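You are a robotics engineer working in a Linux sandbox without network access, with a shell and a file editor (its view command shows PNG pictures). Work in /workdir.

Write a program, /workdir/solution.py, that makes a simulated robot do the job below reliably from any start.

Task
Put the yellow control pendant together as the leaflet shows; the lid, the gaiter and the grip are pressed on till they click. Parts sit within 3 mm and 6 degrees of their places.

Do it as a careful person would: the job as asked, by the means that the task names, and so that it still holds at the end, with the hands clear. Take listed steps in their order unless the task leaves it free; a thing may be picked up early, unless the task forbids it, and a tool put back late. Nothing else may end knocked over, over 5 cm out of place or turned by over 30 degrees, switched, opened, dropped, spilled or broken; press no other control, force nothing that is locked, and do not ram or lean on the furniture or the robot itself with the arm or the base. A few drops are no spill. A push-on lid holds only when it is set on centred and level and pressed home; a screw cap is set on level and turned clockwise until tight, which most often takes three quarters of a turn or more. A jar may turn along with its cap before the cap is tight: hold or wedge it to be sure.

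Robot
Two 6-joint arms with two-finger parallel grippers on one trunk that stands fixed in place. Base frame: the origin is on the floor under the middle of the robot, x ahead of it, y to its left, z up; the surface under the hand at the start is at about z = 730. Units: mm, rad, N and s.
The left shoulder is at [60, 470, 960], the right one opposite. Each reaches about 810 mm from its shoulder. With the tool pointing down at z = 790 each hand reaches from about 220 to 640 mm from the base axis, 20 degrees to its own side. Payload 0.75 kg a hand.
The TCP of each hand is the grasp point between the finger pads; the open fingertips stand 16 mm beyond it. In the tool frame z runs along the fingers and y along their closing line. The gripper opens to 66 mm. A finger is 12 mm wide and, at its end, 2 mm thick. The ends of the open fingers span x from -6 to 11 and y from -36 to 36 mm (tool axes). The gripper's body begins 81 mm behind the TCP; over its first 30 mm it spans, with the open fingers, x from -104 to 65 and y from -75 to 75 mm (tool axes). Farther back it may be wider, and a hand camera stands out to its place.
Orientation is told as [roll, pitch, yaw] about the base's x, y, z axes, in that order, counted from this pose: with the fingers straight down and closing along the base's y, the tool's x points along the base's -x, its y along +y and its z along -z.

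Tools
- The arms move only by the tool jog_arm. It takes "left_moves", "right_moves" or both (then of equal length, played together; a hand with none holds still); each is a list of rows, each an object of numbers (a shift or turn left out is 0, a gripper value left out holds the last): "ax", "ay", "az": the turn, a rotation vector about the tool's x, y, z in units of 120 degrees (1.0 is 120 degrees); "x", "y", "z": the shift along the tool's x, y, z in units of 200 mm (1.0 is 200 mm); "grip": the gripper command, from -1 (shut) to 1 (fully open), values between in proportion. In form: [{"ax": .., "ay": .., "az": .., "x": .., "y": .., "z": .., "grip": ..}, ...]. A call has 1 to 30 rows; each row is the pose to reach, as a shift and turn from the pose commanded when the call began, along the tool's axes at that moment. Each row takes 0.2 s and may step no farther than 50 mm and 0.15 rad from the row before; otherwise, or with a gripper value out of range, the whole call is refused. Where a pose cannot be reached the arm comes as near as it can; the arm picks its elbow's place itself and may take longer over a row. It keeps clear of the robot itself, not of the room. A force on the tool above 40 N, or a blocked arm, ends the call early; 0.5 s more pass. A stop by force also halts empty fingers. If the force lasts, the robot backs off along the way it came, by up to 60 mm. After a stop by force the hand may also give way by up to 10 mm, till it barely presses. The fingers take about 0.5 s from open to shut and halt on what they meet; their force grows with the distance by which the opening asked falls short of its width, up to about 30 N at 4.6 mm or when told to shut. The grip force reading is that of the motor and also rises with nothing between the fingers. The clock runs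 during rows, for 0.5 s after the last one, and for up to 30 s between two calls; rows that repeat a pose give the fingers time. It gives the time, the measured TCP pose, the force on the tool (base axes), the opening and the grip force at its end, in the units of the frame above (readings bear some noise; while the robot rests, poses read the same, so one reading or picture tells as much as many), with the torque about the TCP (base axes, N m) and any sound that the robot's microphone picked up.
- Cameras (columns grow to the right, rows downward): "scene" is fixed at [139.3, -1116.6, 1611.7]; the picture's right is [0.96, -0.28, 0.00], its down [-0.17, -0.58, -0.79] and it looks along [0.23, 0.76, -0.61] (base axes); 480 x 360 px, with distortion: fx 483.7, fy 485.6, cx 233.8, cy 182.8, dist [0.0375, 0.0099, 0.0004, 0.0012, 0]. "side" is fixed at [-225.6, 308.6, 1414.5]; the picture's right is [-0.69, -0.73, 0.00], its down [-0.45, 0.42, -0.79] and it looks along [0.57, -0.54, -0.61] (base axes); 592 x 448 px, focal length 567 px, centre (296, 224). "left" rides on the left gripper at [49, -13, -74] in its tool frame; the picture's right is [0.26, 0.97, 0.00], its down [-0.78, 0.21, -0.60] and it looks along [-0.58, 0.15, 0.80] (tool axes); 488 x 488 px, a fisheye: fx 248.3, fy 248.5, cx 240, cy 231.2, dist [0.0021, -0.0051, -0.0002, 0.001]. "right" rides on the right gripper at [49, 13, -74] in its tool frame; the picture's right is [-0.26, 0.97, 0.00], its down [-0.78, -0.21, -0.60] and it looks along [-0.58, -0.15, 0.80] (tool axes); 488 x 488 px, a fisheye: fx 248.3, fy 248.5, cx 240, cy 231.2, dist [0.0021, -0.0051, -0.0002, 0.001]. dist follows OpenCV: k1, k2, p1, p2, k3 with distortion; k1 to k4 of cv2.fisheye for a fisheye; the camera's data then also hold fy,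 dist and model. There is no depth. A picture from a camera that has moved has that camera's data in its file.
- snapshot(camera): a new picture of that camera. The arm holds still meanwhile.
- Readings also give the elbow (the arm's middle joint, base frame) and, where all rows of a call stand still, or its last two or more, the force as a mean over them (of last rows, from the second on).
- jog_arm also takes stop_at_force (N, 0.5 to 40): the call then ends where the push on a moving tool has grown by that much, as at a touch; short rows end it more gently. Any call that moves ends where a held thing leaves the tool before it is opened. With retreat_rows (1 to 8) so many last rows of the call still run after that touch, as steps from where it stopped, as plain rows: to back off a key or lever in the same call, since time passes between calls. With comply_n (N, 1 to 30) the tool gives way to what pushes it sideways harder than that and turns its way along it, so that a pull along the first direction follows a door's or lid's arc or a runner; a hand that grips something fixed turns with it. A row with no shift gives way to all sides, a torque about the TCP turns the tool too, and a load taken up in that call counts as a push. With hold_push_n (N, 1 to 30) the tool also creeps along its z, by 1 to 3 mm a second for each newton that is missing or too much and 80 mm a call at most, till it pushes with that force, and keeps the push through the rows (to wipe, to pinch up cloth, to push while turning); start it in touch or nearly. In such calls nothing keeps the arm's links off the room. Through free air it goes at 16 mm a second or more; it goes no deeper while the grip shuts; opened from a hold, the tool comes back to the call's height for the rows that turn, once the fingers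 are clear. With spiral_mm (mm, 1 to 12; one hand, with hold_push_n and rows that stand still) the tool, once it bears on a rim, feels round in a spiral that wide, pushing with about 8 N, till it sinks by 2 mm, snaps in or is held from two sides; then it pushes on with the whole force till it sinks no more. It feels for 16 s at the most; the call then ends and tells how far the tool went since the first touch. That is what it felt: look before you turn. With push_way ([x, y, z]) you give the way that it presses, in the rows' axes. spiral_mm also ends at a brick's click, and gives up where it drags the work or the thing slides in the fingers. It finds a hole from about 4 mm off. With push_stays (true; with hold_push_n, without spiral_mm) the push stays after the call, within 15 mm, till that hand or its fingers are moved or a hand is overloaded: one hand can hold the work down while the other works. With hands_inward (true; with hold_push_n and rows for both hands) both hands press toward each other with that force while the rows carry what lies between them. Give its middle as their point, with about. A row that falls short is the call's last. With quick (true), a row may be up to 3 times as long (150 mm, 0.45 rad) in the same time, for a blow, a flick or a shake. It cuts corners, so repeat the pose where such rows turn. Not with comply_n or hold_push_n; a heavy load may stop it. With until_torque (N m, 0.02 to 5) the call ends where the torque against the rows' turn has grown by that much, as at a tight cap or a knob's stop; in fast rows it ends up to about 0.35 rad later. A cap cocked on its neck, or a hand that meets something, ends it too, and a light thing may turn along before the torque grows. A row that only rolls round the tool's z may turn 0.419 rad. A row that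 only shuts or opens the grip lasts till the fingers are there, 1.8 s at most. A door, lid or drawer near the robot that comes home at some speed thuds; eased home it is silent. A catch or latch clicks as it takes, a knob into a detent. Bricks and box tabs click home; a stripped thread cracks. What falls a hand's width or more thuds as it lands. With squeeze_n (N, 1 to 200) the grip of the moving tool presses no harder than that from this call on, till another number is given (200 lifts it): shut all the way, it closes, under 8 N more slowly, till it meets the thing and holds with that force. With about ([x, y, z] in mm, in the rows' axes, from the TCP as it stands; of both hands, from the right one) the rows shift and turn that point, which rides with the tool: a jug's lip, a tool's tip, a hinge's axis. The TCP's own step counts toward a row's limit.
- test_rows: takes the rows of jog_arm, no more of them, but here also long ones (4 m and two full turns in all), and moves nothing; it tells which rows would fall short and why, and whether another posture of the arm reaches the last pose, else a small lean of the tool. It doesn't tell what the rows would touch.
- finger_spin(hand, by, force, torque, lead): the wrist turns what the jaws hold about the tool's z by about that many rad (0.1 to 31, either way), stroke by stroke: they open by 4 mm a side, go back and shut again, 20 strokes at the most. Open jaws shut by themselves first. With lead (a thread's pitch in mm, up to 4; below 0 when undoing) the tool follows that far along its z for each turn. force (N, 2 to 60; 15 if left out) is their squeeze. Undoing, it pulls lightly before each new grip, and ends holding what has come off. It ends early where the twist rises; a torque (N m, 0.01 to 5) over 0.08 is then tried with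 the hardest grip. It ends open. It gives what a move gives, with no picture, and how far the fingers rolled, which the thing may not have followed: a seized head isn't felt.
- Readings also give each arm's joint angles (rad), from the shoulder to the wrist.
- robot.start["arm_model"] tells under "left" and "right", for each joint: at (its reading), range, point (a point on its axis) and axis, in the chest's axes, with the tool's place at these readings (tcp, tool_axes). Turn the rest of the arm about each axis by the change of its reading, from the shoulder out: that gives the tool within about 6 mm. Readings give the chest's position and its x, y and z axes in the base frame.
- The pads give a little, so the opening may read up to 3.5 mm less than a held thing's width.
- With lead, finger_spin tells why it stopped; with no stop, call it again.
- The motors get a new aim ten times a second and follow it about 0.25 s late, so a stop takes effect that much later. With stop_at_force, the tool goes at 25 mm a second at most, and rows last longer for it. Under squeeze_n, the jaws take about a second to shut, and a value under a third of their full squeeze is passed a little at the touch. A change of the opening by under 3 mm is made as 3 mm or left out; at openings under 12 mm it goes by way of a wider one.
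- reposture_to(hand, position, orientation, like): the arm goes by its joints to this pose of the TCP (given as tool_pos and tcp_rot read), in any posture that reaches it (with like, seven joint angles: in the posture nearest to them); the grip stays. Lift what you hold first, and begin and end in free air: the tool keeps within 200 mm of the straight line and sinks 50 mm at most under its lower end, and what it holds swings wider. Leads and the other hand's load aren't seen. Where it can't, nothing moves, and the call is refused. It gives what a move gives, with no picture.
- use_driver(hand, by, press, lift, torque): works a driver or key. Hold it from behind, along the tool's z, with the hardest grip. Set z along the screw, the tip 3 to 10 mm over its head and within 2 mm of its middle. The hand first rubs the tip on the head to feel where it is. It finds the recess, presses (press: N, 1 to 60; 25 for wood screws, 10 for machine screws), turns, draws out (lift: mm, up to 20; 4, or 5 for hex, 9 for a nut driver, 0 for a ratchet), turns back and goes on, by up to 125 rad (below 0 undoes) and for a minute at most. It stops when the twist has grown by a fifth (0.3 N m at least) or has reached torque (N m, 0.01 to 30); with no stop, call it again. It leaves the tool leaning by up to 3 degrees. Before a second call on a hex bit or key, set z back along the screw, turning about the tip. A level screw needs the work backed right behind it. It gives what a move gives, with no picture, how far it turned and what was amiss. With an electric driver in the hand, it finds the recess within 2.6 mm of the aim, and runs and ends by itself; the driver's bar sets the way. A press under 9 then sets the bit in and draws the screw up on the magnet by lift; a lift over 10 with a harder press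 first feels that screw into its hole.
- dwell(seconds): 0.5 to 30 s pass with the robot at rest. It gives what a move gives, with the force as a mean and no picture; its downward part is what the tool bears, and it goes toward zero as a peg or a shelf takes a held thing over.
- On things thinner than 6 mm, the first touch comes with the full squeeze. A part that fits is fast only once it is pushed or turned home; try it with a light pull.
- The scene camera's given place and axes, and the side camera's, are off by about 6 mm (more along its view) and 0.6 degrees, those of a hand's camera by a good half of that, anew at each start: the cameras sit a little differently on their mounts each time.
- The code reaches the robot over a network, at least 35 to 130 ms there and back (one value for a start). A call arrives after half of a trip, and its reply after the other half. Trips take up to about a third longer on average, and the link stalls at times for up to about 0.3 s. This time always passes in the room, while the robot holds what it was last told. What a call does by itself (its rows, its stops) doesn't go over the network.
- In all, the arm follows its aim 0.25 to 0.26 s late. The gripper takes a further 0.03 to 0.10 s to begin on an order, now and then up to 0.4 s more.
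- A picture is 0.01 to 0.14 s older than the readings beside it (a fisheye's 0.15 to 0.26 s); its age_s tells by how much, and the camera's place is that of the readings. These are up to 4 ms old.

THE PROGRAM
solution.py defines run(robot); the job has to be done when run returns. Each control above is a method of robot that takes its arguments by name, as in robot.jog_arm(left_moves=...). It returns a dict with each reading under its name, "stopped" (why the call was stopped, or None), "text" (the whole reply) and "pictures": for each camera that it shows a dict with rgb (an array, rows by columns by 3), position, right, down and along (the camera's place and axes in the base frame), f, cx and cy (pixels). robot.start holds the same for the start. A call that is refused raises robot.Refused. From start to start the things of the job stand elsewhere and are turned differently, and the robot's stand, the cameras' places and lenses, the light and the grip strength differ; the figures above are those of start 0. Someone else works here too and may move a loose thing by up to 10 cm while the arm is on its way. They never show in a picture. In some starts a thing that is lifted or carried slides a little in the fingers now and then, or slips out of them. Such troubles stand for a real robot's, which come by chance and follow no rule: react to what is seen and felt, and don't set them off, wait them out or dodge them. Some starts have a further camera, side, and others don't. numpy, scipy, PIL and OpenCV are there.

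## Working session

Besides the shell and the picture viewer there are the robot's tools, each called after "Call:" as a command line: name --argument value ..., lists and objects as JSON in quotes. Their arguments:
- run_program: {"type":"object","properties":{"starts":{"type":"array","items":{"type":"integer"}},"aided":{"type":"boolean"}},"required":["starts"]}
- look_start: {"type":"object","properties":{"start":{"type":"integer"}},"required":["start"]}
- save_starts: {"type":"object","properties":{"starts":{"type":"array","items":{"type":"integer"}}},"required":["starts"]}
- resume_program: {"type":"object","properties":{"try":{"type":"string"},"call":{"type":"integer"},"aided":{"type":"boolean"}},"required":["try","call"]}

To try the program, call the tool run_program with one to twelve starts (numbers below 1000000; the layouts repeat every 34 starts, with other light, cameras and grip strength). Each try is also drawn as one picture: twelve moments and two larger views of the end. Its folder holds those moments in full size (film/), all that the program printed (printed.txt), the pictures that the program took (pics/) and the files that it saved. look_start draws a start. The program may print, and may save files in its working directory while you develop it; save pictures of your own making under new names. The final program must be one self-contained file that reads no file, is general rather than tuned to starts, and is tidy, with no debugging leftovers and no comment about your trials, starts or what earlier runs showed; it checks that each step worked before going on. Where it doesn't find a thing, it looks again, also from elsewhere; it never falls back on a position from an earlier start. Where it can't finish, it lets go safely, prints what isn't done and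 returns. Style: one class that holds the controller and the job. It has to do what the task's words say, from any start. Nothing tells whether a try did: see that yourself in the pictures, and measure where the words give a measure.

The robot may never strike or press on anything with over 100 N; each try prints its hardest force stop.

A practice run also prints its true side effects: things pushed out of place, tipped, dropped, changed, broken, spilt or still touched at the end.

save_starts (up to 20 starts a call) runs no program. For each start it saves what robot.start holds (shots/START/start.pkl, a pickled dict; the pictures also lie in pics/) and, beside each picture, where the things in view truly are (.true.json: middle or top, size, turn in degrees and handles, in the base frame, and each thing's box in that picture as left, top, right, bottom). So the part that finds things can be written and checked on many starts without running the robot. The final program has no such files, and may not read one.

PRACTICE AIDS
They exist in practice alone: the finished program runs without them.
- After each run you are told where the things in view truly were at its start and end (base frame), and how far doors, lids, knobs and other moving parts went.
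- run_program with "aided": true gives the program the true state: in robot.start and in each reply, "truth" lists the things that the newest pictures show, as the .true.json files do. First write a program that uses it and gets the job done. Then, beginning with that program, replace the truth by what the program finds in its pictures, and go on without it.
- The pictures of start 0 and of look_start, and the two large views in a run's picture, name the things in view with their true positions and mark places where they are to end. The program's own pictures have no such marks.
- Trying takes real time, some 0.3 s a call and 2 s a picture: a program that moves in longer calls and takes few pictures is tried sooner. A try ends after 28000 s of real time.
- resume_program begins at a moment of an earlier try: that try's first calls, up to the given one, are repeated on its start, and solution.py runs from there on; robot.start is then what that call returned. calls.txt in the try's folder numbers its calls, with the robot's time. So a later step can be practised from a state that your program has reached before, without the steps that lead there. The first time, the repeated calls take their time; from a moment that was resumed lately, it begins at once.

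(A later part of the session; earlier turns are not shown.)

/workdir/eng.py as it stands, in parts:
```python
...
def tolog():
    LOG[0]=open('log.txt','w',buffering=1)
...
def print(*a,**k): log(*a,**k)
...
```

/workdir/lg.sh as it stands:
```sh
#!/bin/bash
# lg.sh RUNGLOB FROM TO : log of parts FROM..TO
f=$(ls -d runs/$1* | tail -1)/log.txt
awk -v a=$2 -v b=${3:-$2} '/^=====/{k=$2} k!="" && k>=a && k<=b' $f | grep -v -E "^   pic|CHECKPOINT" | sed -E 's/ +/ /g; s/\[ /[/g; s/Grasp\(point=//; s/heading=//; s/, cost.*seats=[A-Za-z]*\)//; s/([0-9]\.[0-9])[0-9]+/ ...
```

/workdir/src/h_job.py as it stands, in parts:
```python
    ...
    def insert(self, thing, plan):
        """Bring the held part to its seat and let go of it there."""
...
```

Call:
run_program --starts '[103,105,106,107,108,109]' --aided true

```text
start 103: the program ran to its end; ended at 879 s after 466 calls; force stops 0; side effects: none; picture: runs/027_start103/film.png
truly, at the start (base frame, mm): pendant case middle [422.0, -137.0, 754.0], turned -88.0 degrees; slot grommet middle [538.0, -35.0, 739.0], turned -10.0 degrees; damper ring middle [467.0, -326.0, 736.0], turned 80.0 degrees; slot grommet middle [344.0, -366.0, 739.0], turned -177.0 degrees; damper ring middle [546.0, -383.0, 736.0], turned -89.0 degrees; joystick board middle [383.0, 105.0, 778.0], turned 113.0 degrees; rubber keypad middle [472.0, -463.0, 744.0], turned 76.0 degrees; lid gasket middle [509.0, 106.0, 744.0], turned -82.0 degrees; clamp collar middle [322.0, -99.0, 734.0], turned 81.0 degrees; pendant lid middle [230.0, 62.0, 738.0], turned -91.0 degrees; stick gaiter middle [526.0, -201.0, 747.0], turned -99.0 degrees; stick grip middle [247.0, -153.0, 743.0], turned 177.0 degrees; wooden board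 rest middle [471.0, 101.0, 736.0], turned -82.0 degrees; pendant leaflet middle [668.0, -138.0, 863.0], turned -90.0 degrees
truly, at the end (base frame, mm): pendant case middle [422.0, -137.0, 754.0], turned -88.0 degrees; slot grommet middle [425.0, -227.0, 765.0], turned 92.0 degrees; slot grommet middle [419.0, -48.0, 765.0], turned -88.0 degrees; damper ring middle [425.0, -199.0, 752.0], turned -19.0 degrees; rubber keypad middle [421.0, -113.0, 774.0], turned -87.0 degrees; lid gasket middle [422.0, -138.0, 776.0], turned 92.0 degrees; clamp collar middle [423.0, -173.0, 791.0], turned -147.0 degrees; pendant lid middle [422.0, -137.0, 779.0], turned -88.0 degrees; stick gaiter middle [423.0, -172.0, 800.0], turned -88.0 degrees; stick grip middle [423.0, -172.0, 832.0], turned 149.0 degrees; wooden board rest middle [471.0, 101.0, 736.0], turned -82.0 degrees; pendant leaflet middle [668.0, -138.0, 863.0], turned -90.0 degrees
[344.9] the fingers got no good hold of the joystick board
The pendant is put together. cpu 85

start 105: the program ran to its end; ended at 640 s after 353 calls; force stops 0; side effects: none; picture: runs/027_start105/film.png
truly, at the start (base frame, mm): pendant case middle [397.0, -134.0, 754.0], turned 79.0 degrees; slot grommet middle [232.0, -75.0, 739.0], turned 63.0 degrees; damper ring middle [543.0, -108.0, 736.0], turned -109.0 degrees; slot grommet middle [370.0, -303.0, 739.0], turned 173.0 degrees; damper ring middle [249.0, -380.0, 736.0], turned -106.0 degrees; joystick board middle [408.0, 211.0, 780.0], turned 90.0 degrees; rubber keypad middle [499.0, -441.0, 744.0], turned 5.0 degrees; lid gasket middle [477.0, 164.0, 744.0], turned -88.0 degrees; clamp collar middle [273.0, -214.0, 734.0], turned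 -78.0 degrees; pendant lid middle [263.0, 131.0, 738.0], turned -69.0 degrees; stick gaiter middle [507.0, -233.0, 747.0], turned 98.0 degrees; stick grip middle [456.0, -361.0, 743.0], turned 155.0 degrees; wooden board rest middle [439.0, 163.0, 736.0], turned -88.0 degrees; pendant leaflet middle [708.0, -40.0, 863.0], turned -103.0 degrees
truly, at the end (base frame, mm): pendant case middle [397.0, -133.0, 754.0], turned 79.0 degrees; slot grommet middle [380.0, -222.0, 765.0], turned 78.0 degrees; damper ring middle [386.0, -194.0, 752.0], turned -164.0 degrees; slot grommet middle [414.0, -45.0, 765.0], turned 79.0 degrees; damper ring middle [409.0, -72.0, 752.0], turned 58.0 degrees; joystick board middle [398.0, -133.0, 795.0], turned 79.0 degrees; rubber keypad middle [393.0, -157.0, 774.0], turned 79.0 degrees; lid gasket middle [392.0, -136.0, 779.0], turned -100.0 degrees; clamp collar middle [273.0, -214.0, 734.0], turned -78.0 degrees; pendant lid middle [263.0, 131.0, 738.0], turned -69.0 degrees; stick gaiter middle [507.0, -233.0, 747.0], turned 98.0 degrees; stick grip middle [456.0, -361.0, 743.0], turned 155.0 degrees; wooden board rest middle [439.0, 163.0, 736.0], turned -88.0 degrees
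[519.7] the gasket slipped out of the fingers
[575.5] the gasket was not found
[633.2] the gasket was not found
Stopped: the gasket slipped out of the fingers, the gasket was not found. Not fitted: gasket, lid, g cpu 60

start 106: the program ran to its end; ended at 734 s after 373 calls; force stops 0; side effects: none; picture: runs/027_start106/film.png
truly, at the start (base frame, mm): pendant case middle [449.0, -123.0, 754.0], turned 113.0 degrees; slot grommet middle [247.0, -260.0, 739.0], turned 48.0 degrees; damper ring middle [306.0, -55.0, 736.0], turned 170.0 degrees; slot grommet middle [409.0, -381.0, 739.0], turned 22.0 degrees; damper ring middle [508.0, -398.0, 736.0], turned -25.0 degrees; joystick board middle [476.0, 271.0, 773.0], turned -96.0 degrees; rubber keypad middle [397.0, -326.0, 744.0], turned -170.0 degrees; lid gasket middle [508.0, 151.0, 744.0], turned -115.0 degrees; clamp collar middle [333.0, -407.0, 734.0], turned -61.0 degrees; pendant lid middle [267.0, 94.0, 738.0], turned -94.0 degrees; stick gaiter middle [530.0, -313.0, 747.0], turned 83.0 degrees; stick grip middle [310.0, -98.0, 743.0], turned 42.0 degrees; wooden board rest middle [473.0, 167.0, 736.0], turned -115.0 degrees; pendant leaflet middle [689.0, -213.0, 863.0], turned -86.0 degrees
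truly, at the end (base frame, mm): pendant case middle [449.0, -123.0, 754.0], turned 113.0 degrees; slot grommet middle [413.0, -41.0, 765.0], turned -67.0 degrees; damper ring middle [424.0, -66.0, 752.0], turned 85.0 degrees; slot grommet middle [484.0, -206.0, 765.0], turned 113.0 degrees; damper ring middle [473.0, -180.0, 752.0], turned 80.0 degrees; joystick board middle [448.0, -123.0, 795.0], turned 113.0 degrees; rubber keypad middle [458.0, -146.0, 774.0], turned -67.0 degrees; lid gasket middle [445.0, -130.0, 779.0], turned 113.0 degrees; clamp collar middle [333.0, -407.0, 734.0], turned -61.0 degrees; pendant lid middle [267.0, 94.0, 738.0], turned -94.0 degrees; stick gaiter middle [530.0, -313.0, 747.0], turned 83.0 degrees; stick grip middle [251.0, -76.0, 743.0], turned 35.0 degrees; wooden board rest middle [473.0, 168.0, 736.0], turned -115.0 degrees; pendant leaflet middle [689.0, -213.0, 863.0], turned -86.0 degrees
[609.0] the gasket slipped out of the fingers
[667.7] the gasket was not found
[727.1] the gasket was not found
Stopped: the gasket slipped out of the fingers, the gasket was not found. Not fitted: gasket, lid, g cpu 65

start 107: the program ran to its end; ended at 806 s after 394 calls; force stops 0; side effects: none; picture: runs/027_start107/film.png
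truly, at the start (base frame, mm): pendant case middle [425.0, -109.0, 754.0], turned -84.0 degrees; slot grommet middle [248.0, -89.0, 739.0], turned -80.0 degrees; damper ring middle [530.0, -33.0, 736.0], turned 19.0 degrees; slot grommet middle [535.0, -402.0, 739.0], turned 159.0 degrees; damper ring middle [458.0, -337.0, 736.0], turned 106.0 degrees; joystick board middle [418.0, 246.0, 775.0], turned -110.0 degrees; rubber keypad middle [484.0, -285.0, 744.0], turned 82.0 degrees; lid gasket middle [491.0, 156.0, 744.0], turned -95.0 degrees; clamp collar middle [287.0, -282.0, 734.0], turned -159.0 degrees; pendant lid middle [272.0, 114.0, 738.0], turned -101.0 degrees; stick gaiter middle [281.0, -378.0, 747.0], turned 31.0 degrees; stick grip middle [360.0, -328.0, 743.0], turned -24.0 degrees; wooden board rest middle [453.0, 159.0, 736.0], turned -95.0 degrees; pendant leaflet middle [674.0, -130.0, 863.0], turned -87.0 degrees
truly, at the end (base frame, mm): pendant case middle [425.0, -109.0, 754.0], turned -84.0 degrees; slot grommet middle [415.0, -19.0, 765.0], turned 96.0 degrees; damper ring middle [431.0, -170.0, 752.0], turned -45.0 degrees; slot grommet middle [434.0, -198.0, 765.0], turned 96.0 degrees; damper ring middle [419.0, -47.0, 752.0], turned 15.0 degrees; joystick board middle [425.0, -108.0, 795.0], turned -84.0 degrees; rubber keypad middle [422.0, -83.0, 776.0], turned -86.0 degrees; lid gasket middle [421.0, -113.0, 779.0], turned -83.0 degrees; clamp collar middle [287.0, -282.0, 734.0], turned -159.0 degrees; pendant lid middle [272.0, 114.0, 738.0], turned -101.0 degrees; stick gaiter middle [281.0, -378.0, 747.0], turned 31.0 degrees; stick grip middle [360.0, -328.0, 743.0], turned -24.0 degrees; wooden board rest middle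 [452.0, 159.0, 736.0], turned -95.0 degrees; pendant leaflet middle [674.0, -130.0, 863.0], turned -87.0 degrees
[650.6] the fingers got no good hold of the gasket
[681.2] the gasket slipped out of the fingers
[740.2] the gasket was not found
[799.2] the gasket was not found
Stopped: the fingers got no good hold of the gasket, the gasket slipped out of the fingers, the gask cpu 72

start 108: the program ran to its end; ended at 726 s after 374 calls; force stops 0; side effects: none; picture: runs/027_start108/film.png
truly, at the start (base frame, mm): pendant case middle [431.0, -195.0, 754.0], turned 85.0 degrees; slot grommet middle [250.0, -368.0, 739.0], turned 121.0 degrees; damper ring middle [400.0, -361.0, 736.0], turned -55.0 degrees; slot grommet middle [222.0, -207.0, 739.0], turned 16.0 degrees; damper ring middle [265.0, -162.0, 736.0], turned 91.0 degrees; joystick board middle [357.0, 89.0, 779.0], turned -103.0 degrees; rubber keypad middle [461.0, -394.0, 744.0], turned 45.0 degrees; lid gasket middle [438.0, 70.0, 744.0], turned -103.0 degrees; clamp collar middle [203.0, -116.0, 734.0], turned 163.0 degrees; pendant lid middle [273.0, 95.0, 738.0], turned 91.0 degrees; stick gaiter middle [324.0, -142.0, 747.0], turned 133.0 degrees; stick grip middle [237.0, -318.0, 743.0], turned -26.0 degrees; wooden board rest middle [401.0, 79.0, 736.0], turned -103.0 degrees; pendant leaflet middle [660.0, -205.0, 863.0], turned -76.0 degrees
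truly, at the end (base frame, mm): pendant case middle [431.0, -195.0, 754.0], turned 85.0 degrees; slot grommet middle [423.0, -284.0, 765.0], turned 85.0 degrees; damper ring middle [437.0, -133.0, 752.0], turned 33.0 degrees; slot grommet middle [439.0, -105.0, 765.0], turned 85.0 degrees; damper ring middle [426.0, -256.0, 752.0], turned 95.0 degrees; joystick board middle [432.0, -194.0, 795.0], turned 85.0 degrees; rubber keypad middle [430.0, -218.0, 774.0], turned 85.0 degrees; lid gasket middle [427.0, -195.0, 779.0], turned -95.0 degrees; clamp collar middle [203.0, -116.0, 734.0], turned 163.0 degrees; pendant lid middle [273.0, 95.0, 738.0], turned 91.0 degrees; stick gaiter middle [324.0, -142.0, 747.0], turned 133.0 degrees; stick grip middle [237.0, -318.0, 743.0], turned -26.0 degrees; wooden board rest middle [399.0, 77.0, 736.0], turned -103.0 degrees; pendant leaflet middle [660.0, -205.0, 863.0], turned -76.0 degrees
truly, parts that move: stapler arm turns from 0 (shut) to 9 (open) degrees: -0 at the start, -0 to -0 on the way, -0 at the end
[605.0] the gasket slipped out of the fingers
[662.8] the gasket was not found
[719.4] the gasket was not found
Stopped: the gasket slipped out of the fingers, the gasket was not found. Not fitted: gasket, lid, g cpu 63

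start 109: the program ran to its end; ended at 687 s after 353 calls; force stops 0; side effects: none; picture: runs/027_start109/film.png
truly, at the start (base frame, mm): pendant case middle [429.0, -76.0, 754.0], turned -4.0 degrees; slot grommet middle [350.0, -382.0, 739.0], turned -72.0 degrees; damper ring middle [449.0, -186.0, 736.0], turned 13.0 degrees; slot grommet middle [407.0, -417.0, 739.0], turned -112.0 degrees; damper ring middle [558.0, -213.0, 736.0], turned 148.0 degrees; joystick board middle [420.0, 123.0, 779.0], turned -97.0 degrees; rubber keypad middle [296.0, -266.0, 744.0], turned 75.0 degrees; lid gasket middle [503.0, 113.0, 744.0], turned -97.0 degrees; clamp collar middle [472.0, -402.0, 734.0], turned -170.0 degrees; pendant lid middle [309.0, 120.0, 738.0], turned -83.0 degrees; stick gaiter middle [511.0, -289.0, 747.0], turned 4.0 degrees; stick grip middle [501.0, -169.0, 743.0], turned -29.0 degrees; wooden board rest middle [465.0, 118.0, 736.0], turned -97.0 degrees
truly, at the end (base frame, mm): pendant case middle [486.0, -70.0, 754.0], turned -5.0 degrees; slot grommet middle [396.0, -62.0, 765.0], turned -5.0 degrees; damper ring middle [424.0, -65.0, 752.0], turned -149.0 degrees; slot grommet middle [576.0, -78.0, 765.0], turned 175.0 degrees; damper ring middle [548.0, -75.0, 752.0], turned -108.0 degrees; joystick board middle [486.0, -70.0, 795.0], turned -5.0 degrees; rubber keypad middle [461.0, -68.0, 774.0], turned 176.0 degrees; lid gasket middle [481.0, -76.0, 779.0], turned -5.0 degrees; clamp collar middle [472.0, -402.0, 734.0], turned -170.0 degrees; pendant lid middle [309.0, 120.0, 738.0], turned -83.0 degrees; stick gaiter middle [511.0, -289.0, 747.0], turned 4.0 degrees; stick grip middle [501.0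, -169.0, 743.0], turned -29.0 degrees; wooden board rest middle [466.0, 118.0, 736.0], turned -97.0 degrees
[560.5] the gasket slipped out of the fingers
[621.6] the gasket was not found
[680.3] the gasket was not found
Stopped: the gasket slipped out of the fingers, the gasket was not found. Not fitted: gasket, lid, g cpu 75
```

```bash
cd /workdir && for s in 103 105 106 107 108 109; do echo "## $s"; ./lg.sh "027_start$s" 6 | awk '/PLAN gasket right/{p=1} p' | grep -E "PLAN|closed|WIDTH|STOP|TROUBLE|load|lined|down|wiggle|SEAT" | awk '{print} /slipped/{exit}' | tail -9 | cut -c1-120; done
```

```text
## 103
 WIDTH 306 right 26.0 -> 52.9 12.0 t 601.5
 WIDTH 307 right 52.9 -> 53.3 11.4 t 602.5
[607.2] load 0.9 [1.7 0.2 0.8 -1.0 -4.9 1.0] 53.3
[615.8] lined up [-0.1 0.4 13.3] [-2.6 3.6 3.6]
[617.0] down 5 [-0.0 0.5 6.1 ] [0.5 -0.7 1.7] 53.3
[617.9] down -1 [-0.0 0.9 2.3 ] [-1.9 -0.9 6.5] 53.3
[618.9] down -1.5 [0.0 0.9 1.9] [-0.9 -2. 14.2] 53.3
[618.9] load 0.9 [0.3 -0.0 -1.5 7.5 1.5 -0.9] 53.3
[623.9] SEAT gasket 0.9 [-0.3 -0. -0.3 1.4 -4.6 2.5] TRUE [1. -0. 0.4] yaw 0 tilt 0 at [422.0, -138.0, 776.0]
## 105
[487.8] PLAN gasket right 0.5 (0, 0, 0.5), 1.5, width=54 0 None
[509.6] closed 25.6 8.2 [0.9 -0.0 -0.3] [-0.5 -1.8 1.0]
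[511.0] load 0.9 [0.0 -0.2 -0.3 -3.2 -6.4 2.1] 25.4
[514.0] load 0.8 [0. -0.2 -0.4 -3.7 -5.0 1.9] 25.4
 WIDTH 281 right 25.4 -> 52.5 12.0 t 516.2
 WIDTH 282 right 52.5 -> 53.3 11.4 t 517.2
 STOP 283 stopped in row 4 (right hand): the held thing left the tool; the commanded pose is now the measured one
 WIDTH 283 right 53.3 -> 13.8 0.1 t 519.7
[519.7] TROUBLE the gasket slipped out of the fingers TRUE [-5.7 -2.1 67.4] yaw 0 tilt 0 at [398.0, -139.0, 843.0]
## 106
[570.3] PLAN gasket right 0.5 (0, 0, 0.5), 1.5, width=54 0 None
[592.3] closed 26.0 8 [-0.1 2.1 -0.8] [-1.4 -2.3 2.3]
[593.7] load 0.9 [0.6 -0.0 -0.3 -8.5 5.0 -4.9] 26.0
[602.2] load 0.9 [0.8 -0.0 -0.2 -3.8 7.5 -6.0] 26.0
 WIDTH 302 right 26.0 -> 52.7 12.1 t 605.5
 WIDTH 303 right 52.7 -> 53.4 11.2 t 606.5
 STOP 304 stopped in row 4 (right hand): the held thing left the tool; the commanded pose is now the measured one
 WIDTH 304 right 53.4 -> 25.1 0.1 t 609.0
[609.0] TROUBLE the gasket slipped out of the fingers TRUE [0. 0. 70.4] yaw 0 tilt 0 at [449.0, -123.0, 846.0]
## 107
[650.6] PLAN gasket right 0.5 (0, 0, 0.5), -1.5, width=54 0 None
[667.5] closed 25.6 8.4 [-0.4 1.6 -1.4] [-0.4 -1.1 0.9]
[668.9] load 0.9 [-0.4 0.2 -0.5 5.6 7.2 1.1] 25.6
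[672.1] load 0.8 [-0.6 0.2 -0.3 -0.1 4.2 0.4] 25.6
 WIDTH 320 right 25.6 -> 52.6 12.9 t 675.4
 WIDTH 321 right 52.6 -> 53.4 11.2 t 676.5
 STOP 323 stopped in row 7 (right hand): the held thing left the tool; the commanded pose is now the measured one
 WIDTH 323 right 53.4 -> 35.7 0.0 t 681.2
[681.2] TROUBLE the gasket slipped out of the fingers TRUE [2.2 1.8 68.4] yaw 0 tilt 1 at [427.0, -111.0, 844.0]
## 108
[566.5] PLAN gasket right 1.5 (0, 0, 0.5), 1.5, width=54 26.0 None
[594.3] closed 25.2 8.4 [1.1 1.6 0.3] [-0.7 -1.4 1.0]
[595.8] load 0.9 [-0.4 0.2 0.1 -0.8 2.6 2.8] 25.2
[599.3] load 0.8 [-0.6 0.2 0.1 -2.6 -0.4 3.3] 25.2
 WIDTH 302 right 25.2 -> 52.5 11.9 t 602.5
 WIDTH 303 right 52.5 -> 53.2 11.6 t 603.5
 STOP 304 stopped in row 4 (right hand): the held thing left the tool; the commanded pose is now the measured one
 WIDTH 304 right 53.2 -> 38.2 0.1 t 605.0
[605.0] TROUBLE the gasket slipped out of the fingers TRUE [2. 0.2 69.4] yaw 0 tilt 0 at [431.0, -193.0, 845.0]
## 109
[532.6] PLAN gasket right 0.6 (0, 0, 0.5), 1.5, width=54 10.0 None
[547.3] closed 25.5 7.6 [1.4 3.3 -0.3] [0.1 -0.3 1.0]
[548.8] load 0.9 [1.1 -0.4 -0.3 -6.5 -3.1 1.3] 25.3
[553.6] load 0.9 [0.9 -0.4 -0.0 -4.6 -3.7 1.3] 25.3
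 WIDTH 281 right 25.3 -> 52.8 11.5 t 556.9
 WIDTH 282 right 52.8 -> 53.4 10.3 t 558.5
 STOP 283 stopped in row 5 (right hand): the held thing left the tool; the commanded pose is now the measured one
 WIDTH 283 right 53.4 -> 33.2 0.1 t 560.5
[560.5] TROUBLE the gasket slipped out of the fingers TRUE [1.2 -1.9 68.4] yaw 0 tilt 1 at [487.0, -72.0, 844.0]
```

```bash
cd /workdir && cat > solution.py <<'E'
import sys; sys.path.insert(0,'/workdir')
from eng import *
def run(robot):
    tolog(); R=[robot.start]
    def go(shifts,tag):
        A=Rotation.from_euler("xyz", R[0]["right_tcp_rot"]).as_matrix() @ TOOL_DOWN
        rows=[dict(zip('xyz',(A.T@np.array(s,float)/200).tolist())) for s in shifts]
        r=robot.jog_arm(right_moves=rows); R[0]=r; print(tag,r['time'],r['right_tool_pos'],r['right_grip_width'],r['right_grasp_force'],r['stopped'])
        if r['stopped']: tr(); raise StopIteration
    def tr():
        r=robot.snapshot(camera='right'); print([ (t['name'],t['centre'],t['tilt']) for t in r['truth'] if 'gasket' in t['name']])
    def slow(v,tag): go([np.multiply(v,k/10) for k in range(1,11)],tag)
    try:
        slow((0,0,-50),'down'); tr()
        for v in [(-10,0,0),(10,0,0),(0,-10,0),(0,10,0),(-10,-10,0),(10,10,0)]: slow(v,'slow')
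        tr()
        for v in [(0,0,20),(0,0,-20)]: slow(v,'slow')
        for v in [(-10,0,0),(10,0,0),(0,-10,0),(0,10,0),(0,0,20),(0,0,-20)]: go([v,v],'fast %s'%(v,))
        tr()
    except StopIteration: pass
E
```

```text
(no output)
```

Call:
resume_program --try "025_start22" --call 265 --aided true

```text
start 22: the program ran to its end; ended at 481 s after 5 calls; force stops 0; side effects: none; picture: runs/028_start22/film.png
truly, at the start (base frame, mm): pendant case middle [417.0, -125.0, 754.0], turned 89.0 degrees; slot grommet middle [463.0, -297.0, 739.0], turned 90.0 degrees; damper ring middle [512.0, -53.0, 736.0], turned 57.0 degrees; slot grommet middle [535.0, -239.0, 739.0], turned -163.0 degrees; damper ring middle [320.0, -414.0, 736.0], turned 44.0 degrees; joystick board middle [368.0, 46.0, 767.0], turned 174.0 degrees; rubber keypad middle [308.0, -47.0, 744.0], turned 48.0 degrees; lid gasket middle [478.0, 125.0, 744.0], turned -90.0 degrees; clamp collar middle [338.0, -349.0, 734.0], turned 45.0 degrees; pendant lid middle [239.0, 111.0, 738.0], turned -99.0 degrees; stick gaiter middle [449.0, -371.0, 747.0], turned 21.0 degrees; stick grip middle [302.0, -245.0, 743.0], turned -92.0 degrees; wooden board rest middle [440.0, 125.0, 736.0], turned -90.0 degrees; pendant leaflet middle [704.0, -120.0, 863.0], turned -104.0 degrees
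truly, at the end (base frame, mm): pendant case middle [417.0, -125.0, 754.0], turned 89.0 degrees; slot grommet middle [415.0, -215.0, 765.0], turned 89.0 degrees; slot grommet middle [419.0, -35.0, 765.0], turned -90.0 degrees; joystick board middle [417.0, -125.0, 795.0], turned 89.0 degrees; rubber keypad middle [417.0, -150.0, 774.0], turned 89.0 degrees; lid gasket middle [412.0, -126.0, 779.0], turned -91.0 degrees; clamp collar middle [338.0, -349.0, 734.0], turned 45.0 degrees; pendant lid middle [239.0, 111.0, 738.0], turned -99.0 degrees; stick gaiter middle [449.0, -371.0, 747.0], turned 21.0 degrees; stick grip middle [302.0, -245.0, 743.0], turned -92.0 degrees; wooden board rest middle [440.0, 126.0, 736.0], turned -90.0 degrees; pendant leaflet middle [704.0, -120.0, 863.0], turned -104.0 degrees
```

```bash
cd /workdir && cat runs/028*/log.txt | cut -c1-150
```

```text
down 474.7 [422.0, -128.5, 808.1] 53.2 11.4 None
[('lid gasket', [419.0, -125.0, 795.0], 0)]
slow 477.8 [410.3, -130.9, 799.0] 53.2 11.1 None
slow 480.8 [417.2, -129.9, 804.3] 35.4 0.0 stopped in row 10 (right hand): the held thing left the tool; the commanded pose is now the measured one
[('lid gasket', [412.0, -126.0, 779.0], 5)]
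```

```bash
cd /workdir && ./lg.sh 027_start107 5 | cut -c1-130 | tail -22; ./lg.sh 027_start107 6 | grep -B7 -A1 "BAD" | cut -c1-130;  ./lg.sh 027_start103 4 | grep -B7 -A3 "BAD" | cut -c1-130; ./lg.sh 027_start103 7 10 | grep -v travel | cut -c1-120
```

```text
[540.5] load 0.5 [1.0 -0.6 -0.0 -6.3 -9.4 -5.1] 14.4
[540.5] travel right [426.7 -98.6 870.9] 2 27.0
[548.2] fit 0.3 [-0.5 0.0 0.2 1.7 2.0 0.9]
[548.2] fit 0.3 [-0.7 1.5 2.0 20.3 -31.9 -20.8]
[548.2] load 0.3 [-0.5 0.0 0.2 1.7 2.0 0.9] 14.4
[548.2] locate case 0.5 0.5 [0.5 -0.1 0.1 1.2 0.1 -1.6]
 MOVED joystick board [428.0, -112.0, 803.0] -85.0 6 -> [424.0, -109.0, 795.0] -84.0 0
[557.3] fit 0.1 [-0.2 -0.1 0.5 -0.0 10.7 5.1]
[557.3] fit 0.1 [-0.5 -0.1 1.3 3. 6.9 11.2]
[557.3] load 0.1 [-0.2 -0.1 0.5 -0.0 10.7 5.1] 14.4
[557.3] locate case 0.4 0.4 [0.0 0.0 0.8 -6.4 -0.4 1.8]
[563.3] lined up [0.1 0.0 7.6] [3.7 0.9 -2.2 ]
[564.4] down 5 [-0.0 -0.2 4.8] [0. -0.4 0.6] 14.4
[565.4] down -1 [0.8 0.4 1.7] [1.1 -1.1 6.1] 14.4
[566.4] down -1.5 [1.1 0.5 1.6] [-0.7 -2.2 11.1] 14.4
[566.4] fit 0.2 [-0.2 -0.1 0.6 0.2 10.5 6.9]
[566.4] fit 0.3 [-0.7 -0.2 3.7 0.9 -77.3 10.8]
[566.4] load 0.2 [-0.7 -0.2 3.7 0.9 -77.3 10.8] 14.4
[566.4] end [1.1 0.5 1.6]
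 MOVED rubber keypad [424.0, -82.0, 778.0] -85.0 2 -> [422.0, -83.0, 776.0] -86.0 5
[573.4] locate case 0.5 0.5 [-0.0 -0.3 -0.5 0.9 0.4 -0.9]
[573.4] SEAT keypad 0.2 [0.6 -1.7 0.5 1.3 4.5 15.0] TRUE [-0.2 -1.1 2.3] yaw -2 tilt 5 at [422.0, -83.0, 776.0]
[615.5] aside [0.2 1.3 2.4] [-1.5 5.8 5.5]
[618.3] PLAN gasket right 0.5 (0, 0, 0.5), 1.5, width=54 0 None
[618.3] travel left [330. 300. 950.] 1 30.0
[625.1] travel right [317.4 -28.7 773.7 ] 1 30.0
 MOVED lid gasket [312.0, -31.0, 756.0] -105.0 0 -> [314.0, -29.0, 732.0] -105.0 0
[629.7] locate gasket 0.9 0.9 [-0.8 -0.9 0.5 -4.5 8.8 -8.0]
[640.7] at grasp [-0.0 0.3 0.6] [-1.2 -2.2 1.2]
[647.3] BAD GRASP 0
[650.6] TROUBLE the fingers got no good hold of the gasket TRUE [-91.2 -102. -43.6] yaw -21 tilt 0 at [314.0, -29.0, 732.0]
===== 4 joystick board cpu 38
[320.9] PLAN joystick board left 0.2 (36.0, 0, 5.5), -1.5, width=22 0 [309.5 -33.4]
[320.9] travel right [330. -330. 950.] 1 30.0
[325.5] travel left [374.7 134.8 858.7] 1 30.0
[329.3] locate joystick board 0.6 0.6 [-0.4 -0.5 -0.3 -2.8 10.0 2.5 ]
[339.0] at grasp [1.1 -0.4 2.5] [-1.4 1. 9. ]
[341.4] BAD GRASP 0
 WIDTH 180 left 39.6 -> 40.6 0.1 t 344.9
[344.9] TROUBLE the fingers got no good hold of the joystick board TRUE [-243.2 -30.5 -17.5] yaw -159 tilt 20 at [383.0, 105.0, 77
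[344.9] PLAN joystick board left 0.2 (36.0, 0, 5.5), 0.0, width=22 0 [309.5 -33.4]
===== 7 lid cpu 62
[623.9] PLAN lid right 2.1 (36.0, 0, 11.8), 0.0, width=28 0 [273.5 -21.4]
[638.1] locate lid 0.7 0.7 [1.2 0.1 0.0 1.6 -0.1 1.6]
[647.1] at grasp [1.0 0.4 0.3] [-0.4 -1.8 0.9]
[648.5] closed 26.0 27.1 [1.4 1.9 0.4] [0.5 -0.1 2.6 ]
[649.8] load 0.6 [0.9 0.3 0.4 -0.8 -12.2 -3.0] 26.0
[658.5] load 0.6 [0.1 -0.2 -0.1 27.8 4.9 -8.6 ] 26.0
[663.2] aside [0.4 0.0 1.2] [-1.6 -4.2 4.2]
[666.0] PLAN lid right 0.5 (0, 0, 6.3), 1.5, width=54 0 None
 MOVED pendant lid [271.0, -18.0, 761.0] 60.0 1 -> [273.0, -18.0, 738.0] 60.0 0
[672.0] locate lid 0.8 0.8 [-0.4 0.1 1.5 -0.8 -0.7 6.1]
[680.5] at grasp [1.1 1.8 1.1] [0.1 -1.6 0.6]
[682.9] closed 53.4 26.7 [1.0 1.9 1.1] [-0.1 -1.0 0.5]
[684.2] load 0.8 [0.3 0.2 0.2 2.9 -1.1 1.5 ] 53.4
[690.7] load 0.8 [0.3 0.0 -0.0 -2.2 0.7 -0.4] 53.4
[690.7] locate case 0.8 0.8 [0.3 0.2 0.7 -3.4 -0.6 2.1]
[698.3] load 0.7 [0.2 -0. -0.0 -4.0 0.6 0.1] 53.4
[698.3] locate case 0.3 0.3 [-0.5 -0.5 -0.0 -0.0 1.7 -2.3]
[703.9] lined up [0.2 -0.3 12.9 ] [-6. 0.3 4.7]
[704.9] down 8 [0.6 0.2 9.2] [0.4 0.2 -0.1] 53.4
[705.8] down 2 [0.2 0.2 2.1] [0.4 0.1 0.3] 53.4
[706.8] down -1.5 [0.4 0.5 1.7] [-1.6 -1.9 5.3] 53.4
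[708.4] press 12 [-0.0 0.0 -0.4] [-2.0 0.9 -0.2] [-1. -0.3 17. ] 53.4
[710.0] press 20 [-0.1 -0.3 -1.9] [-3. 1.0 1.4] [0.4 -0.4 21.3] 53.6
 SOUND 366 heard: snap
[711.5] press 26 [-0.4 -0.6 -3.6] [-3.6 0.0 -0.8] [1.5 0. 24.9] 53.6
[712.9] eased [-0.6 -0.3 -3.5] [-1.3 -1.3 4.7]
[712.9] load 0.8 [-0.2 0.0 2.3 1.6 -8.8 -0.9] 53.4
[712.9] end [-0.1 0.3 0.4]
[717.7] locate case 0.3 0.3 [-0.0 0.1 -0.0 -1.5 0.9 0.1]
[717.7] SEAT lid 0.9 [0.2 -0.2 -0.0 1.1 -7.5 3.3] TRUE [0. 0. 0.2] yaw 0 tilt 0 at [422.0, -137.0, 779.0]
===== 8 gaiter cpu 70
[717.7] PLAN gaiter right -0.2 (0, 0, 28.5), 0, width=14 0 None
[722.6] locate gaiter 0.9 0.9 [-0.0 0.5 -0.0 0.2 0.0 -44.6]
[730.8] at grasp [0.7 -0.3 0.3] [1. -0.5 0. ]
[732.8] closed 12.9 16.2 [0.2 -0.0 -0.2] [-0.6 -0.5 4.1]
[734.1] load 0.9 [0.1 0. -0.1 -1.9 -1.9 -0.0] 12.9
[736.9] load 0.9 [0.0 0.0 0.1 -2.2 0.1 -0.0] 12.9
[736.9] locate case 0.5 0.5 [2.2 -0.0 0.0 0.1 -0.2 1.7]
[742.4] load 0.8 [-0.0 -0.0 -0.0 -1.4 0.4 0.0] 12.9
[742.4] locate case 0.5 0.5 [0.2 0.1 0.2 0.0 -0.4 -0.2]
[748.0] lined up [-0.3 0.0 53.9] [-2.6 3.4 0.0]
[749.4] down 30 [-0.4 1.0 30.8] [0.4 0.7 1.2] 12.9
[750.3] down 25 [-0.5 1.1 25.2] [1.1 0.6 0.9] 12.9
[751.3] down 19.0 [-0.5 2.2 19.9] [0.3 0.9 3. ] 12.7
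[752.3] down 14.5 [-1.0 2.4 14.4] [-0.1 1.2 2.2] 12.7
[753.7] down -1.5 [-0.0 3.0 1.6] [-0.3 1.7 5.5] 12.6
[755.2] press 12 [0.1 -0.4 -0.4] [-1.1 4.8 -2.2] [0.8 2.1 18. ] 12.6
 SOUND 397 heard: snap
[756.8] press 20 [0.0 0.1 -1.3] [-1.1 6.8 -4.4] [1.6 3.9 22.6] 12.6
[758.2] eased [-0.0 0.3 -1.1] [-0.4 3.4 3.7]
[758.2] load 0.9 [-0.0 -0.4 -0.1 -18.7 1.2 0.0] 12.5
[758.2] end [-0.2 3.2 0.3]
[763.3] locate case 0.7 0.7 [-2.2 -0.3 0.0 -0.4 0.5 0.5]
[763.3] SEAT gaiter 0.9 [-1.0 -0.0 -0.6 -0.6 -0.3 0. ] TRUE [-1. -0.2 1.1] yaw 0 tilt 0 at [423.0, -172.0, 800.0]
===== 9 collar cpu 74
[763.3] PLAN collar right -0.3 (0, 0, 2), 0, width=50.5 0 None
[768.6] locate collar 0.9 0.9 [-1.0 -0.2 0.1 -0.2 -0.0 -43.3]
[777.0] at grasp [-0.1 -0.0 -0.7] [0.3 -1. 1.2]
[779.0] closed 48.8 13.0 [-0.5 1.7 -0.6] [-0.4 -0.7 1.4]
[780.4] load 0.7 [0.4 -0.2 0.5 -27.1 8.3 3.7] 48.8
[786.4] fit 0.2 [-0.1 0.4 0.5 -0.5 0.9 -1.6]
[786.4] fit 0.3 [-0.1 0.6 -0.0 -169.4 3.3 -6.1]
[786.4] load 0.2 [-0.1 0.6 -0.0 -169.4 3.3 -6.1] 48.8
[786.4] locate case 0.6 0.6 [-0.4 -0.3 0.2 -1.7 -4.3 -0.0]
[797.2] fit 0.4 [-0.1 0.0 -0.0 12.2 -0.5 -0.8]
[797.2] fit 0.4 [0.0 0.4 -1.2 -152.1 9.2 -2.3]
[797.2] load 0.4 [-0.1 0.0 -0.0 12.2 -0.5 -0.8] 48.8
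[797.2] locate case 0.4 0.4 [-0.2 -0.2 -0.0 0.8 -2.8 -0.5]
[800.8] lined up [-0.1 0.1 25.3] [2.2 -1.5 -0.3]
[801.9] down 11 [-0.5 0.2 10.5] [-0.1 -0.4 1.3] 48.8
[802.9] down 6 [-0.1 1.0 6.4] [0.6 0.3 0.5] 48.8
[803.9] down 0 [-0.7 0.5 -0.5] [0.9 0.3 0.2] 48.8
[804.9] down -1.5 [-0.6 0.5 -0.6] [0.3 -1.3 3.9] 48.8
[804.9] load 0.5 [-0.0 0.6 0.5 -28.3 -1.3 -0.4] 48.8
[804.9] end [-1.0 0.0 -0.1]
[809.6] locate case 0.6 0.6 [0.7 -0.0 -0.2 -3.8 5.4 1.8]
[809.6] SEAT collar 0.7 [-0.8 -1.0 0.0 4.3 3.7 0.0] TRUE [0. -0.3 1.2] yaw 1 tilt 0 at [423.0, -173.0, 791.0]
===== 10 grip cpu 80
[809.6] PLAN grip right -0.3 (0, 0, 7.5), 0, width=25 0 None
[818.1] locate grip 0.9 0.9 [-0.7 0.1 0.1 0.5 0.4 -2.7]
[824.3] at grasp [-0.8 -0.3 -0.4] [0.6 -0.2 0.9]
[826.2] closed 22.0 16.5 [-1.8 -0.2 -0.8] [0.3 0.0 2.3]
[827.6] load 0.8 [-0.1 -1.9 0.1 -13.3 -5.0 1.5] 22.0
[830.8] load 0.8 [0.0 -0.2 -0.1 -12.8 -3.4 0.1] 22.0
[830.8] locate case 0.6 0.6 [0.3 0.8 -0.4 7.5 -5.9 0.0]
 WIDTH 443 right 22.0 -> 23.9 17.7 t 833.6
[839.3] load 0.9 [0.2 1.1 0.7 54.5 2.5 -0.4] 23.9
[839.3] locate case 0.6 0.6 [-0.3 -0.0 0.3 3.9 -1.2 -0.8]
[852.4] lined up [-0.5 -0.2 18.5] [5.3 -6.6 -1.5]
[853.4] down 16 [0.1 0.2 16.5] [-0.2 -0.4 0.6] 23.9
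[854.4] down 10.0 [-0.0 0.4 11. ] [0.6 0.7 2.9] 23.9
[855.4] down 5.5 [1.1 -0.2 9.3] [-0.2 -2.2 8.2] 23.9
[861.5] wiggle 3 [-0.9 -0.7 2.2] [-0.4 -0.5 -0.5] 23.9
[862.5] down -1.5 [-0.8 -0.8 0.0] [-1.5 -0.3 1.1] 23.9
 SOUND 458 heard: snap
[864.1] press 12 [0.2 0.1 -1.8] [1.8 4.0 -0.5] [0.5 -1. 11. ] 23.9
[865.5] eased [0.0 0.1 -1.6] [0. 0. -0.2]
[865.5] fit 0.9 [-0.2 0.7 -0.7 99.3 2.5 1.2]
[865.5] load 0.9 [-0.0 0.3 0.1 25.6 4.1 0.2 ] 23.9
[865.5] end [-0.4 -0.6 -1.4]
[870.0] locate case 0.6 0.6 [0.2 0.3 0.0 3.6 -2.0 0.2]
[870.0] SEAT grip 0.9 [0.6 0.3 -0.3 -8.2 6.9 -0. ] TRUE [-0.1 0.1 0.5] yaw -3 tilt 0 at [423.0, -172.0, 832.0]
The pendant is put together.
```

```bash
cd /workdir && grep -A22 "===== 4" runs/027_start103/log.txt | cut -c1-170 | tail -20; ./lg.sh 027_start107 4 | tail -16 | cut -c1-130
```

```text
[325.5] travel left [374.72 134.83 858.76] 1 30.0
   pic 45 call 171
[329.3] locate joystick board 0.688 0.688 [-0.47 -0.58 -0.39 -2.87 10.09  2.5 ]
[339.0] at grasp [ 1.11 -0.47  2.58] [-1.4  1.   9. ]
[341.4] BAD GRASP 0
   WIDTH 180 left 39.6 -> 40.6 0.1 t 344.9
[344.9] TROUBLE the fingers got no good hold of the joystick board TRUE [-243.2  -30.5  -17.5] yaw -159 tilt 20 at [383.0, 105.0, 778.0]
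[344.9] PLAN joystick board left 0.296 Grasp(point=(36.0, 0, 5.5), heading=0.0, width=22, cost=0.0, seats=True) 0 [309.54 -33.43]
[344.9] travel left [376.36 137.44 858.7 ] 1 20.3
   MOVED joystick board [383.0, 105.0, 778.0] 113.0 20 -> [340.0, 88.0, 767.0] 107.0 0
   pic 46 call 182
[350.1] locate joystick board 0.000608 0.79 [   4.96   59.8     6.41  334.24  -67.73 -117.94]
[350.1] PLAN joystick board left 0.296 Grasp(point=(36.0, 0, 5.5), heading=0.0, width=22, cost=0.0, seats=True) 0 [309.54 -33.43]
[350.1] travel left [331.55 119.96 849.08] 1 29.6
   pic 47 call 184
[354.3] locate joystick board 0.854 0.854 [ 0.32  0.15 -0.04  4.58 -2.03 -0.56]
[363.5] at grasp [ 0.61  0.53 -0.53] [ 1.1 -0.4  0. ]
[364.9] closed 21.1 27.1 [ 0.64  0.65 -0.73] [0.23 0.23 6.24]
   pic 48 call 192
[366.3] load 0.915 [  0.55  -1.28   0.16 -25.93  -0.51   1.19] 21.1
[485.6] lined up [0.1 -0.2 21.8] [-1.5 0.5 0.3]
[486.6] down 15.5 [0.5 0.8 18.5] [-0.8 -0.8 3.1] 6.7
[487.9] down 9.5 [0.2 0.8 11.4] [1.1 -0.7 4.2] 6.7
[488.9] down 5 [0.6 -0.1 6.9 ] [-0.9 -3.8 7.6] 7
 WIDTH 236 right 7.0 -> 7.6 33.2 t 490.1
[490.1] down -1.5 [1.1 -1.3 3.2 ] [-4.3 -6.9 15.1] 7.6
[496.4] wiggle 3 [1.3 -1.4 3.1] [-3.1 -6. 16.1] 7.6
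[502.6] wiggle 2 [1.9 -1.2 3.0] [-1.7 -3.9 17.3] 7.4
[508.8] wiggle 1 [2.5 -1.1 2.4] [-4.1 -6.4 13.7] 7.6
[515.0] wiggle 0 [4.1 -0.4 1.9] [0.1 -2.1 12.6] 7.4
[515.0] fit 0.1 [-0.8 -3.4 1.6 -47.4 15.6 22.3]
[515.0] fit 0.6 [-1.7 -1.3 6.4 -77.0 91.3 -7.7 ]
[515.0] load 0.5 [-1.7 -1.3 6.4 -77.0 91.3 -7.7 ] 7.4
[515.0] end [2.4 1.0 8.3]
[521.0] locate case 0.6 0.6 [-0.4 0.4 -0.1 -0.8 1.6 -0.0]
[521.0] SEAT joystick board 0.6 [-2.0 0.2 5.4 -35.9 123.4 -24.5] TRUE [3.3 2.7 7.5] yaw -1 tilt 6 at [428.0, -112.0, 803.0]
```

```bash
cd /workdir && ./lg.sh 027_start107 4 | head -n -16 | grep -v travel | cut -c1-130; grep -h -E "WIDTH" runs/027*/log.txt | grep -v -E "> 5[23]\.|2[23]\.[0-9] -> 2[34]" | cut -c1-70
```

```text
===== 4 joystick board cpu 38
[329.6] PLAN joystick board left 0.2 (36.0, 0, 5.5), 3.1, width=22 0 [304.6 -31.9]
[342.0] locate joystick board 0.8 0.8 [-1.3 -0.5 -0.1 21.1 15.1 -8.7]
[353.9] at grasp [-0.5 0.0 -0.9] [0.1 -0.2 0.8]
[355.4] closed 21.1 33.3 [-0.6 0.2 -1.1] [-0.2 -0.0 1.8]
[356.8] load 0.8 [0.6 0.5 0.3 14.0 2.7 7.0] 21.1
[364.6] load 0.7 [0.0 -0.1 0.0 -7.1 -0.6 -0.3] 21.1
[371.9] aside [1.3 -0.9 2.6] [-1.9 3.7 5.8]
[375.6] PLAN joystick board right -0.3 (36.0, 0, 5.5), 0.0, width=22 0 None
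 MOVED joystick board [302.0, -31.0, 790.0] 60.0 1 -> [302.0, -31.0, 767.0] 60.0 0
[389.5] locate joystick board 0.8 0.8 [-1.5 -0.5 -0.7 3.6 -8.9 -2.4]
[396.7] at grasp [1.9 1.3 1.1 ] [-1.3 -1.4 1.1]
[399.2] closed 21.1 33.3 [1.8 0.9 0.9] [-1.1 -2.5 1.0]
[400.6] load 0.7 [0.3 -0.2 1.1 -22.7 14.9 2.4] 21.1
 WIDTH 201 right 21.1 -> 6.7 32.4 t 407.6
[409.4] fit 0.0 [-0.1 2.5 0.3 4.5 7.9 48.2]
[409.4] fit 0.2 [-0.3 4.3 -1.1 -343.1 -2.1 7.1]
[409.4] load 0.1 [-0.3 4.3 -1.1 -343.1 -2.1 7.1] 6.7
[409.4] locate case 0.5 0.5 [0.1 0.1 -0.7 0.4 0.4 -1.1]
 MOVED damper ring [431.0, -170.0, 752.0] -49.0 0 -> [432.0, -170.0, 752.0] -47.0 5
[429.8] fit 0.1 [-0.0 -0.1 -1.0 45.4 -14.2 3.5]
[429.8] fit 0.5 [0.1 2.6 -16.6 116.0 3.7 -0.9 ]
[429.8] load 0.4 [0.1 2.6 -16.6 116.0 3.7 -0.9 ] 6.7
[429.8] locate case 0.6 0.6 [0.3 0.7 0.1 6.4 -0.4 -0.3]
[440.6] lined up [-0.1 0.3 17.8] [1.3 4.6 -1.6]
[441.6] down 15.5 [-0.0 0.2 17.0] [-0.2 -1.4 2.1] 6.7
[442.7] down 9.5 [0.8 1.0 16.6] [-1.4 -4.3 14. ] 6.7
[448.9] wiggle 3 [0.9 1.8 15.8 ] [-1.8 -2.8 10.3] 6.7
[455.2] wiggle 2 [1.1 2.6 15.1] [-3. -4. 10.5] 6.7
[461.4] wiggle 1 [-1.6 3. 13.8] [-1.5 -2.2 11.4] 6.7
[467.6] wiggle 0 [-0.6 5.7 13.1 ] [-1.9 0.1 6.8] 6.7
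 MOVED damper ring [432.0, -170.0, 752.0] -47.0 5 -> [432.0, -171.0, 752.0] -47.0 0
[474.9] fit 0.6 [-0.2 2.6 0.6 76.2 -8.0 -13.5]
[474.9] fit 0.5 [0.2 4.0 1.6 62.7 -17.6 17.5]
[474.9] load 0.6 [-0.2 2.6 0.6 76.2 -8.0 -13.5] 6.7
[474.9] locate case 0.6 0.6 [-0.2 -0.9 -0.8 -0.7 -0.6 0.2]
   WIDTH 133 right 14.0 -> 14.3 5.5 t 259.7
   WIDTH 143 right 36.0 -> 33.0 0.1 t 275.9
   WIDTH 162 right 14.6 -> 15.5 5.5 t 310.0
   WIDTH 180 left 39.6 -> 40.6 0.1 t 344.9
   WIDTH 206 right 39.9 -> 36.9 0.1 t 395.4
   WIDTH 290 left 25.9 -> 26.3 8.7 t 563.4
   WIDTH 138 right 48.3 -> 34.2 0.1 t 249.4
   WIDTH 139 right 34.2 -> 33.0 0.1 t 251.8
   WIDTH 143 right 14.9 -> 14.6 3.4 t 262.5
   WIDTH 153 right 14.4 -> 13.9 4.2 t 278.8
   WIDTH 155 right 14.2 -> 14.6 5.7 t 280.7
   WIDTH 188 right 40.2 -> 37.1 0.0 t 345.2
   WIDTH 242 right 23.2 -> 22.6 0.0 t 438.7
   WIDTH 265 left 25.4 -> 25.8 8.5 t 485.0
   WIDTH 283 right 53.3 -> 13.8 0.1 t 519.7
   WIDTH 284 right 13.8 -> 0.0 19.8 t 523.5
   WIDTH 136 right 14.3 -> 14.0 3.3 t 271.0
   WIDTH 138 right 14.0 -> 14.5 5.2 t 273.1
   WIDTH 149 right 45.1 -> 33.1 0.0 t 291.3
   WIDTH 173 right 14.5 -> 15.2 7.0 t 347.4
   WIDTH 304 right 53.4 -> 25.1 0.1 t 609.0
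   WIDTH 305 right 25.1 -> 0.0 9.8 t 614.3
   WIDTH 76 right 35.9 -> 31.0 0.0 t 161.8
   WIDTH 109 right 31.7 -> 31.4 0.0 t 222.5
   WIDTH 111 right 14.8 -> 14.1 4.9 t 226.8
   WIDTH 138 right 48.3 -> 33.2 0.1 t 279.9
   WIDTH 160 right 14.4 -> 14.8 7.3 t 323.1
   WIDTH 161 right 14.8 -> 15.6 7.1 t 324.7
   WIDTH 201 right 21.1 -> 6.7 32.4 t 407.6
   WIDTH 236 right 7.0 -> 7.6 33.2 t 490.1
   WIDTH 323 right 53.4 -> 35.7 0.0 t 681.2
   WIDTH 324 right 35.7 -> 0.0 0.0 t 685.9
   WIDTH 77 right 42.0 -> 39.0 0.0 t 147.5
   WIDTH 96 right 36.0 -> 31.0 0.0 t 182.5
   WIDTH 142 right 14.8 -> 14.2 4.2 t 257.3
   WIDTH 143 right 14.2 -> 14.5 5.1 t 258.2
   WIDTH 152 right 50.5 -> 35.5 0.0 t 270.2
   WIDTH 153 right 35.5 -> 32.5 0.0 t 272.5
   WIDTH 197 right 21.0 -> 6.8 32.9 t 353.3
   WIDTH 229 right 7.0 -> 6.5 33.2 t 446.6
   WIDTH 235 right 7.0 -> 6.5 33.2 t 459.5
   WIDTH 304 right 53.2 -> 38.2 0.1 t 605.0
   WIDTH 305 right 38.2 -> 0.0 3.3 t 610.6
   WIDTH 134 right 14.4 -> 14.8 6.7 t 272.6
   WIDTH 135 right 14.8 -> 15.2 6.9 t 274.3
   WIDTH 144 right 45.4 -> 33.4 0.1 t 286.8
   WIDTH 165 right 14.6 -> 15.0 7.6 t 328.8
   WIDTH 166 right 15.0 -> 15.6 6.8 t 329.9
   WIDTH 283 right 53.4 -> 33.2 0.1 t 560.5
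   WIDTH 284 right 33.2 -> 0.8 0.0 t 567.1
```

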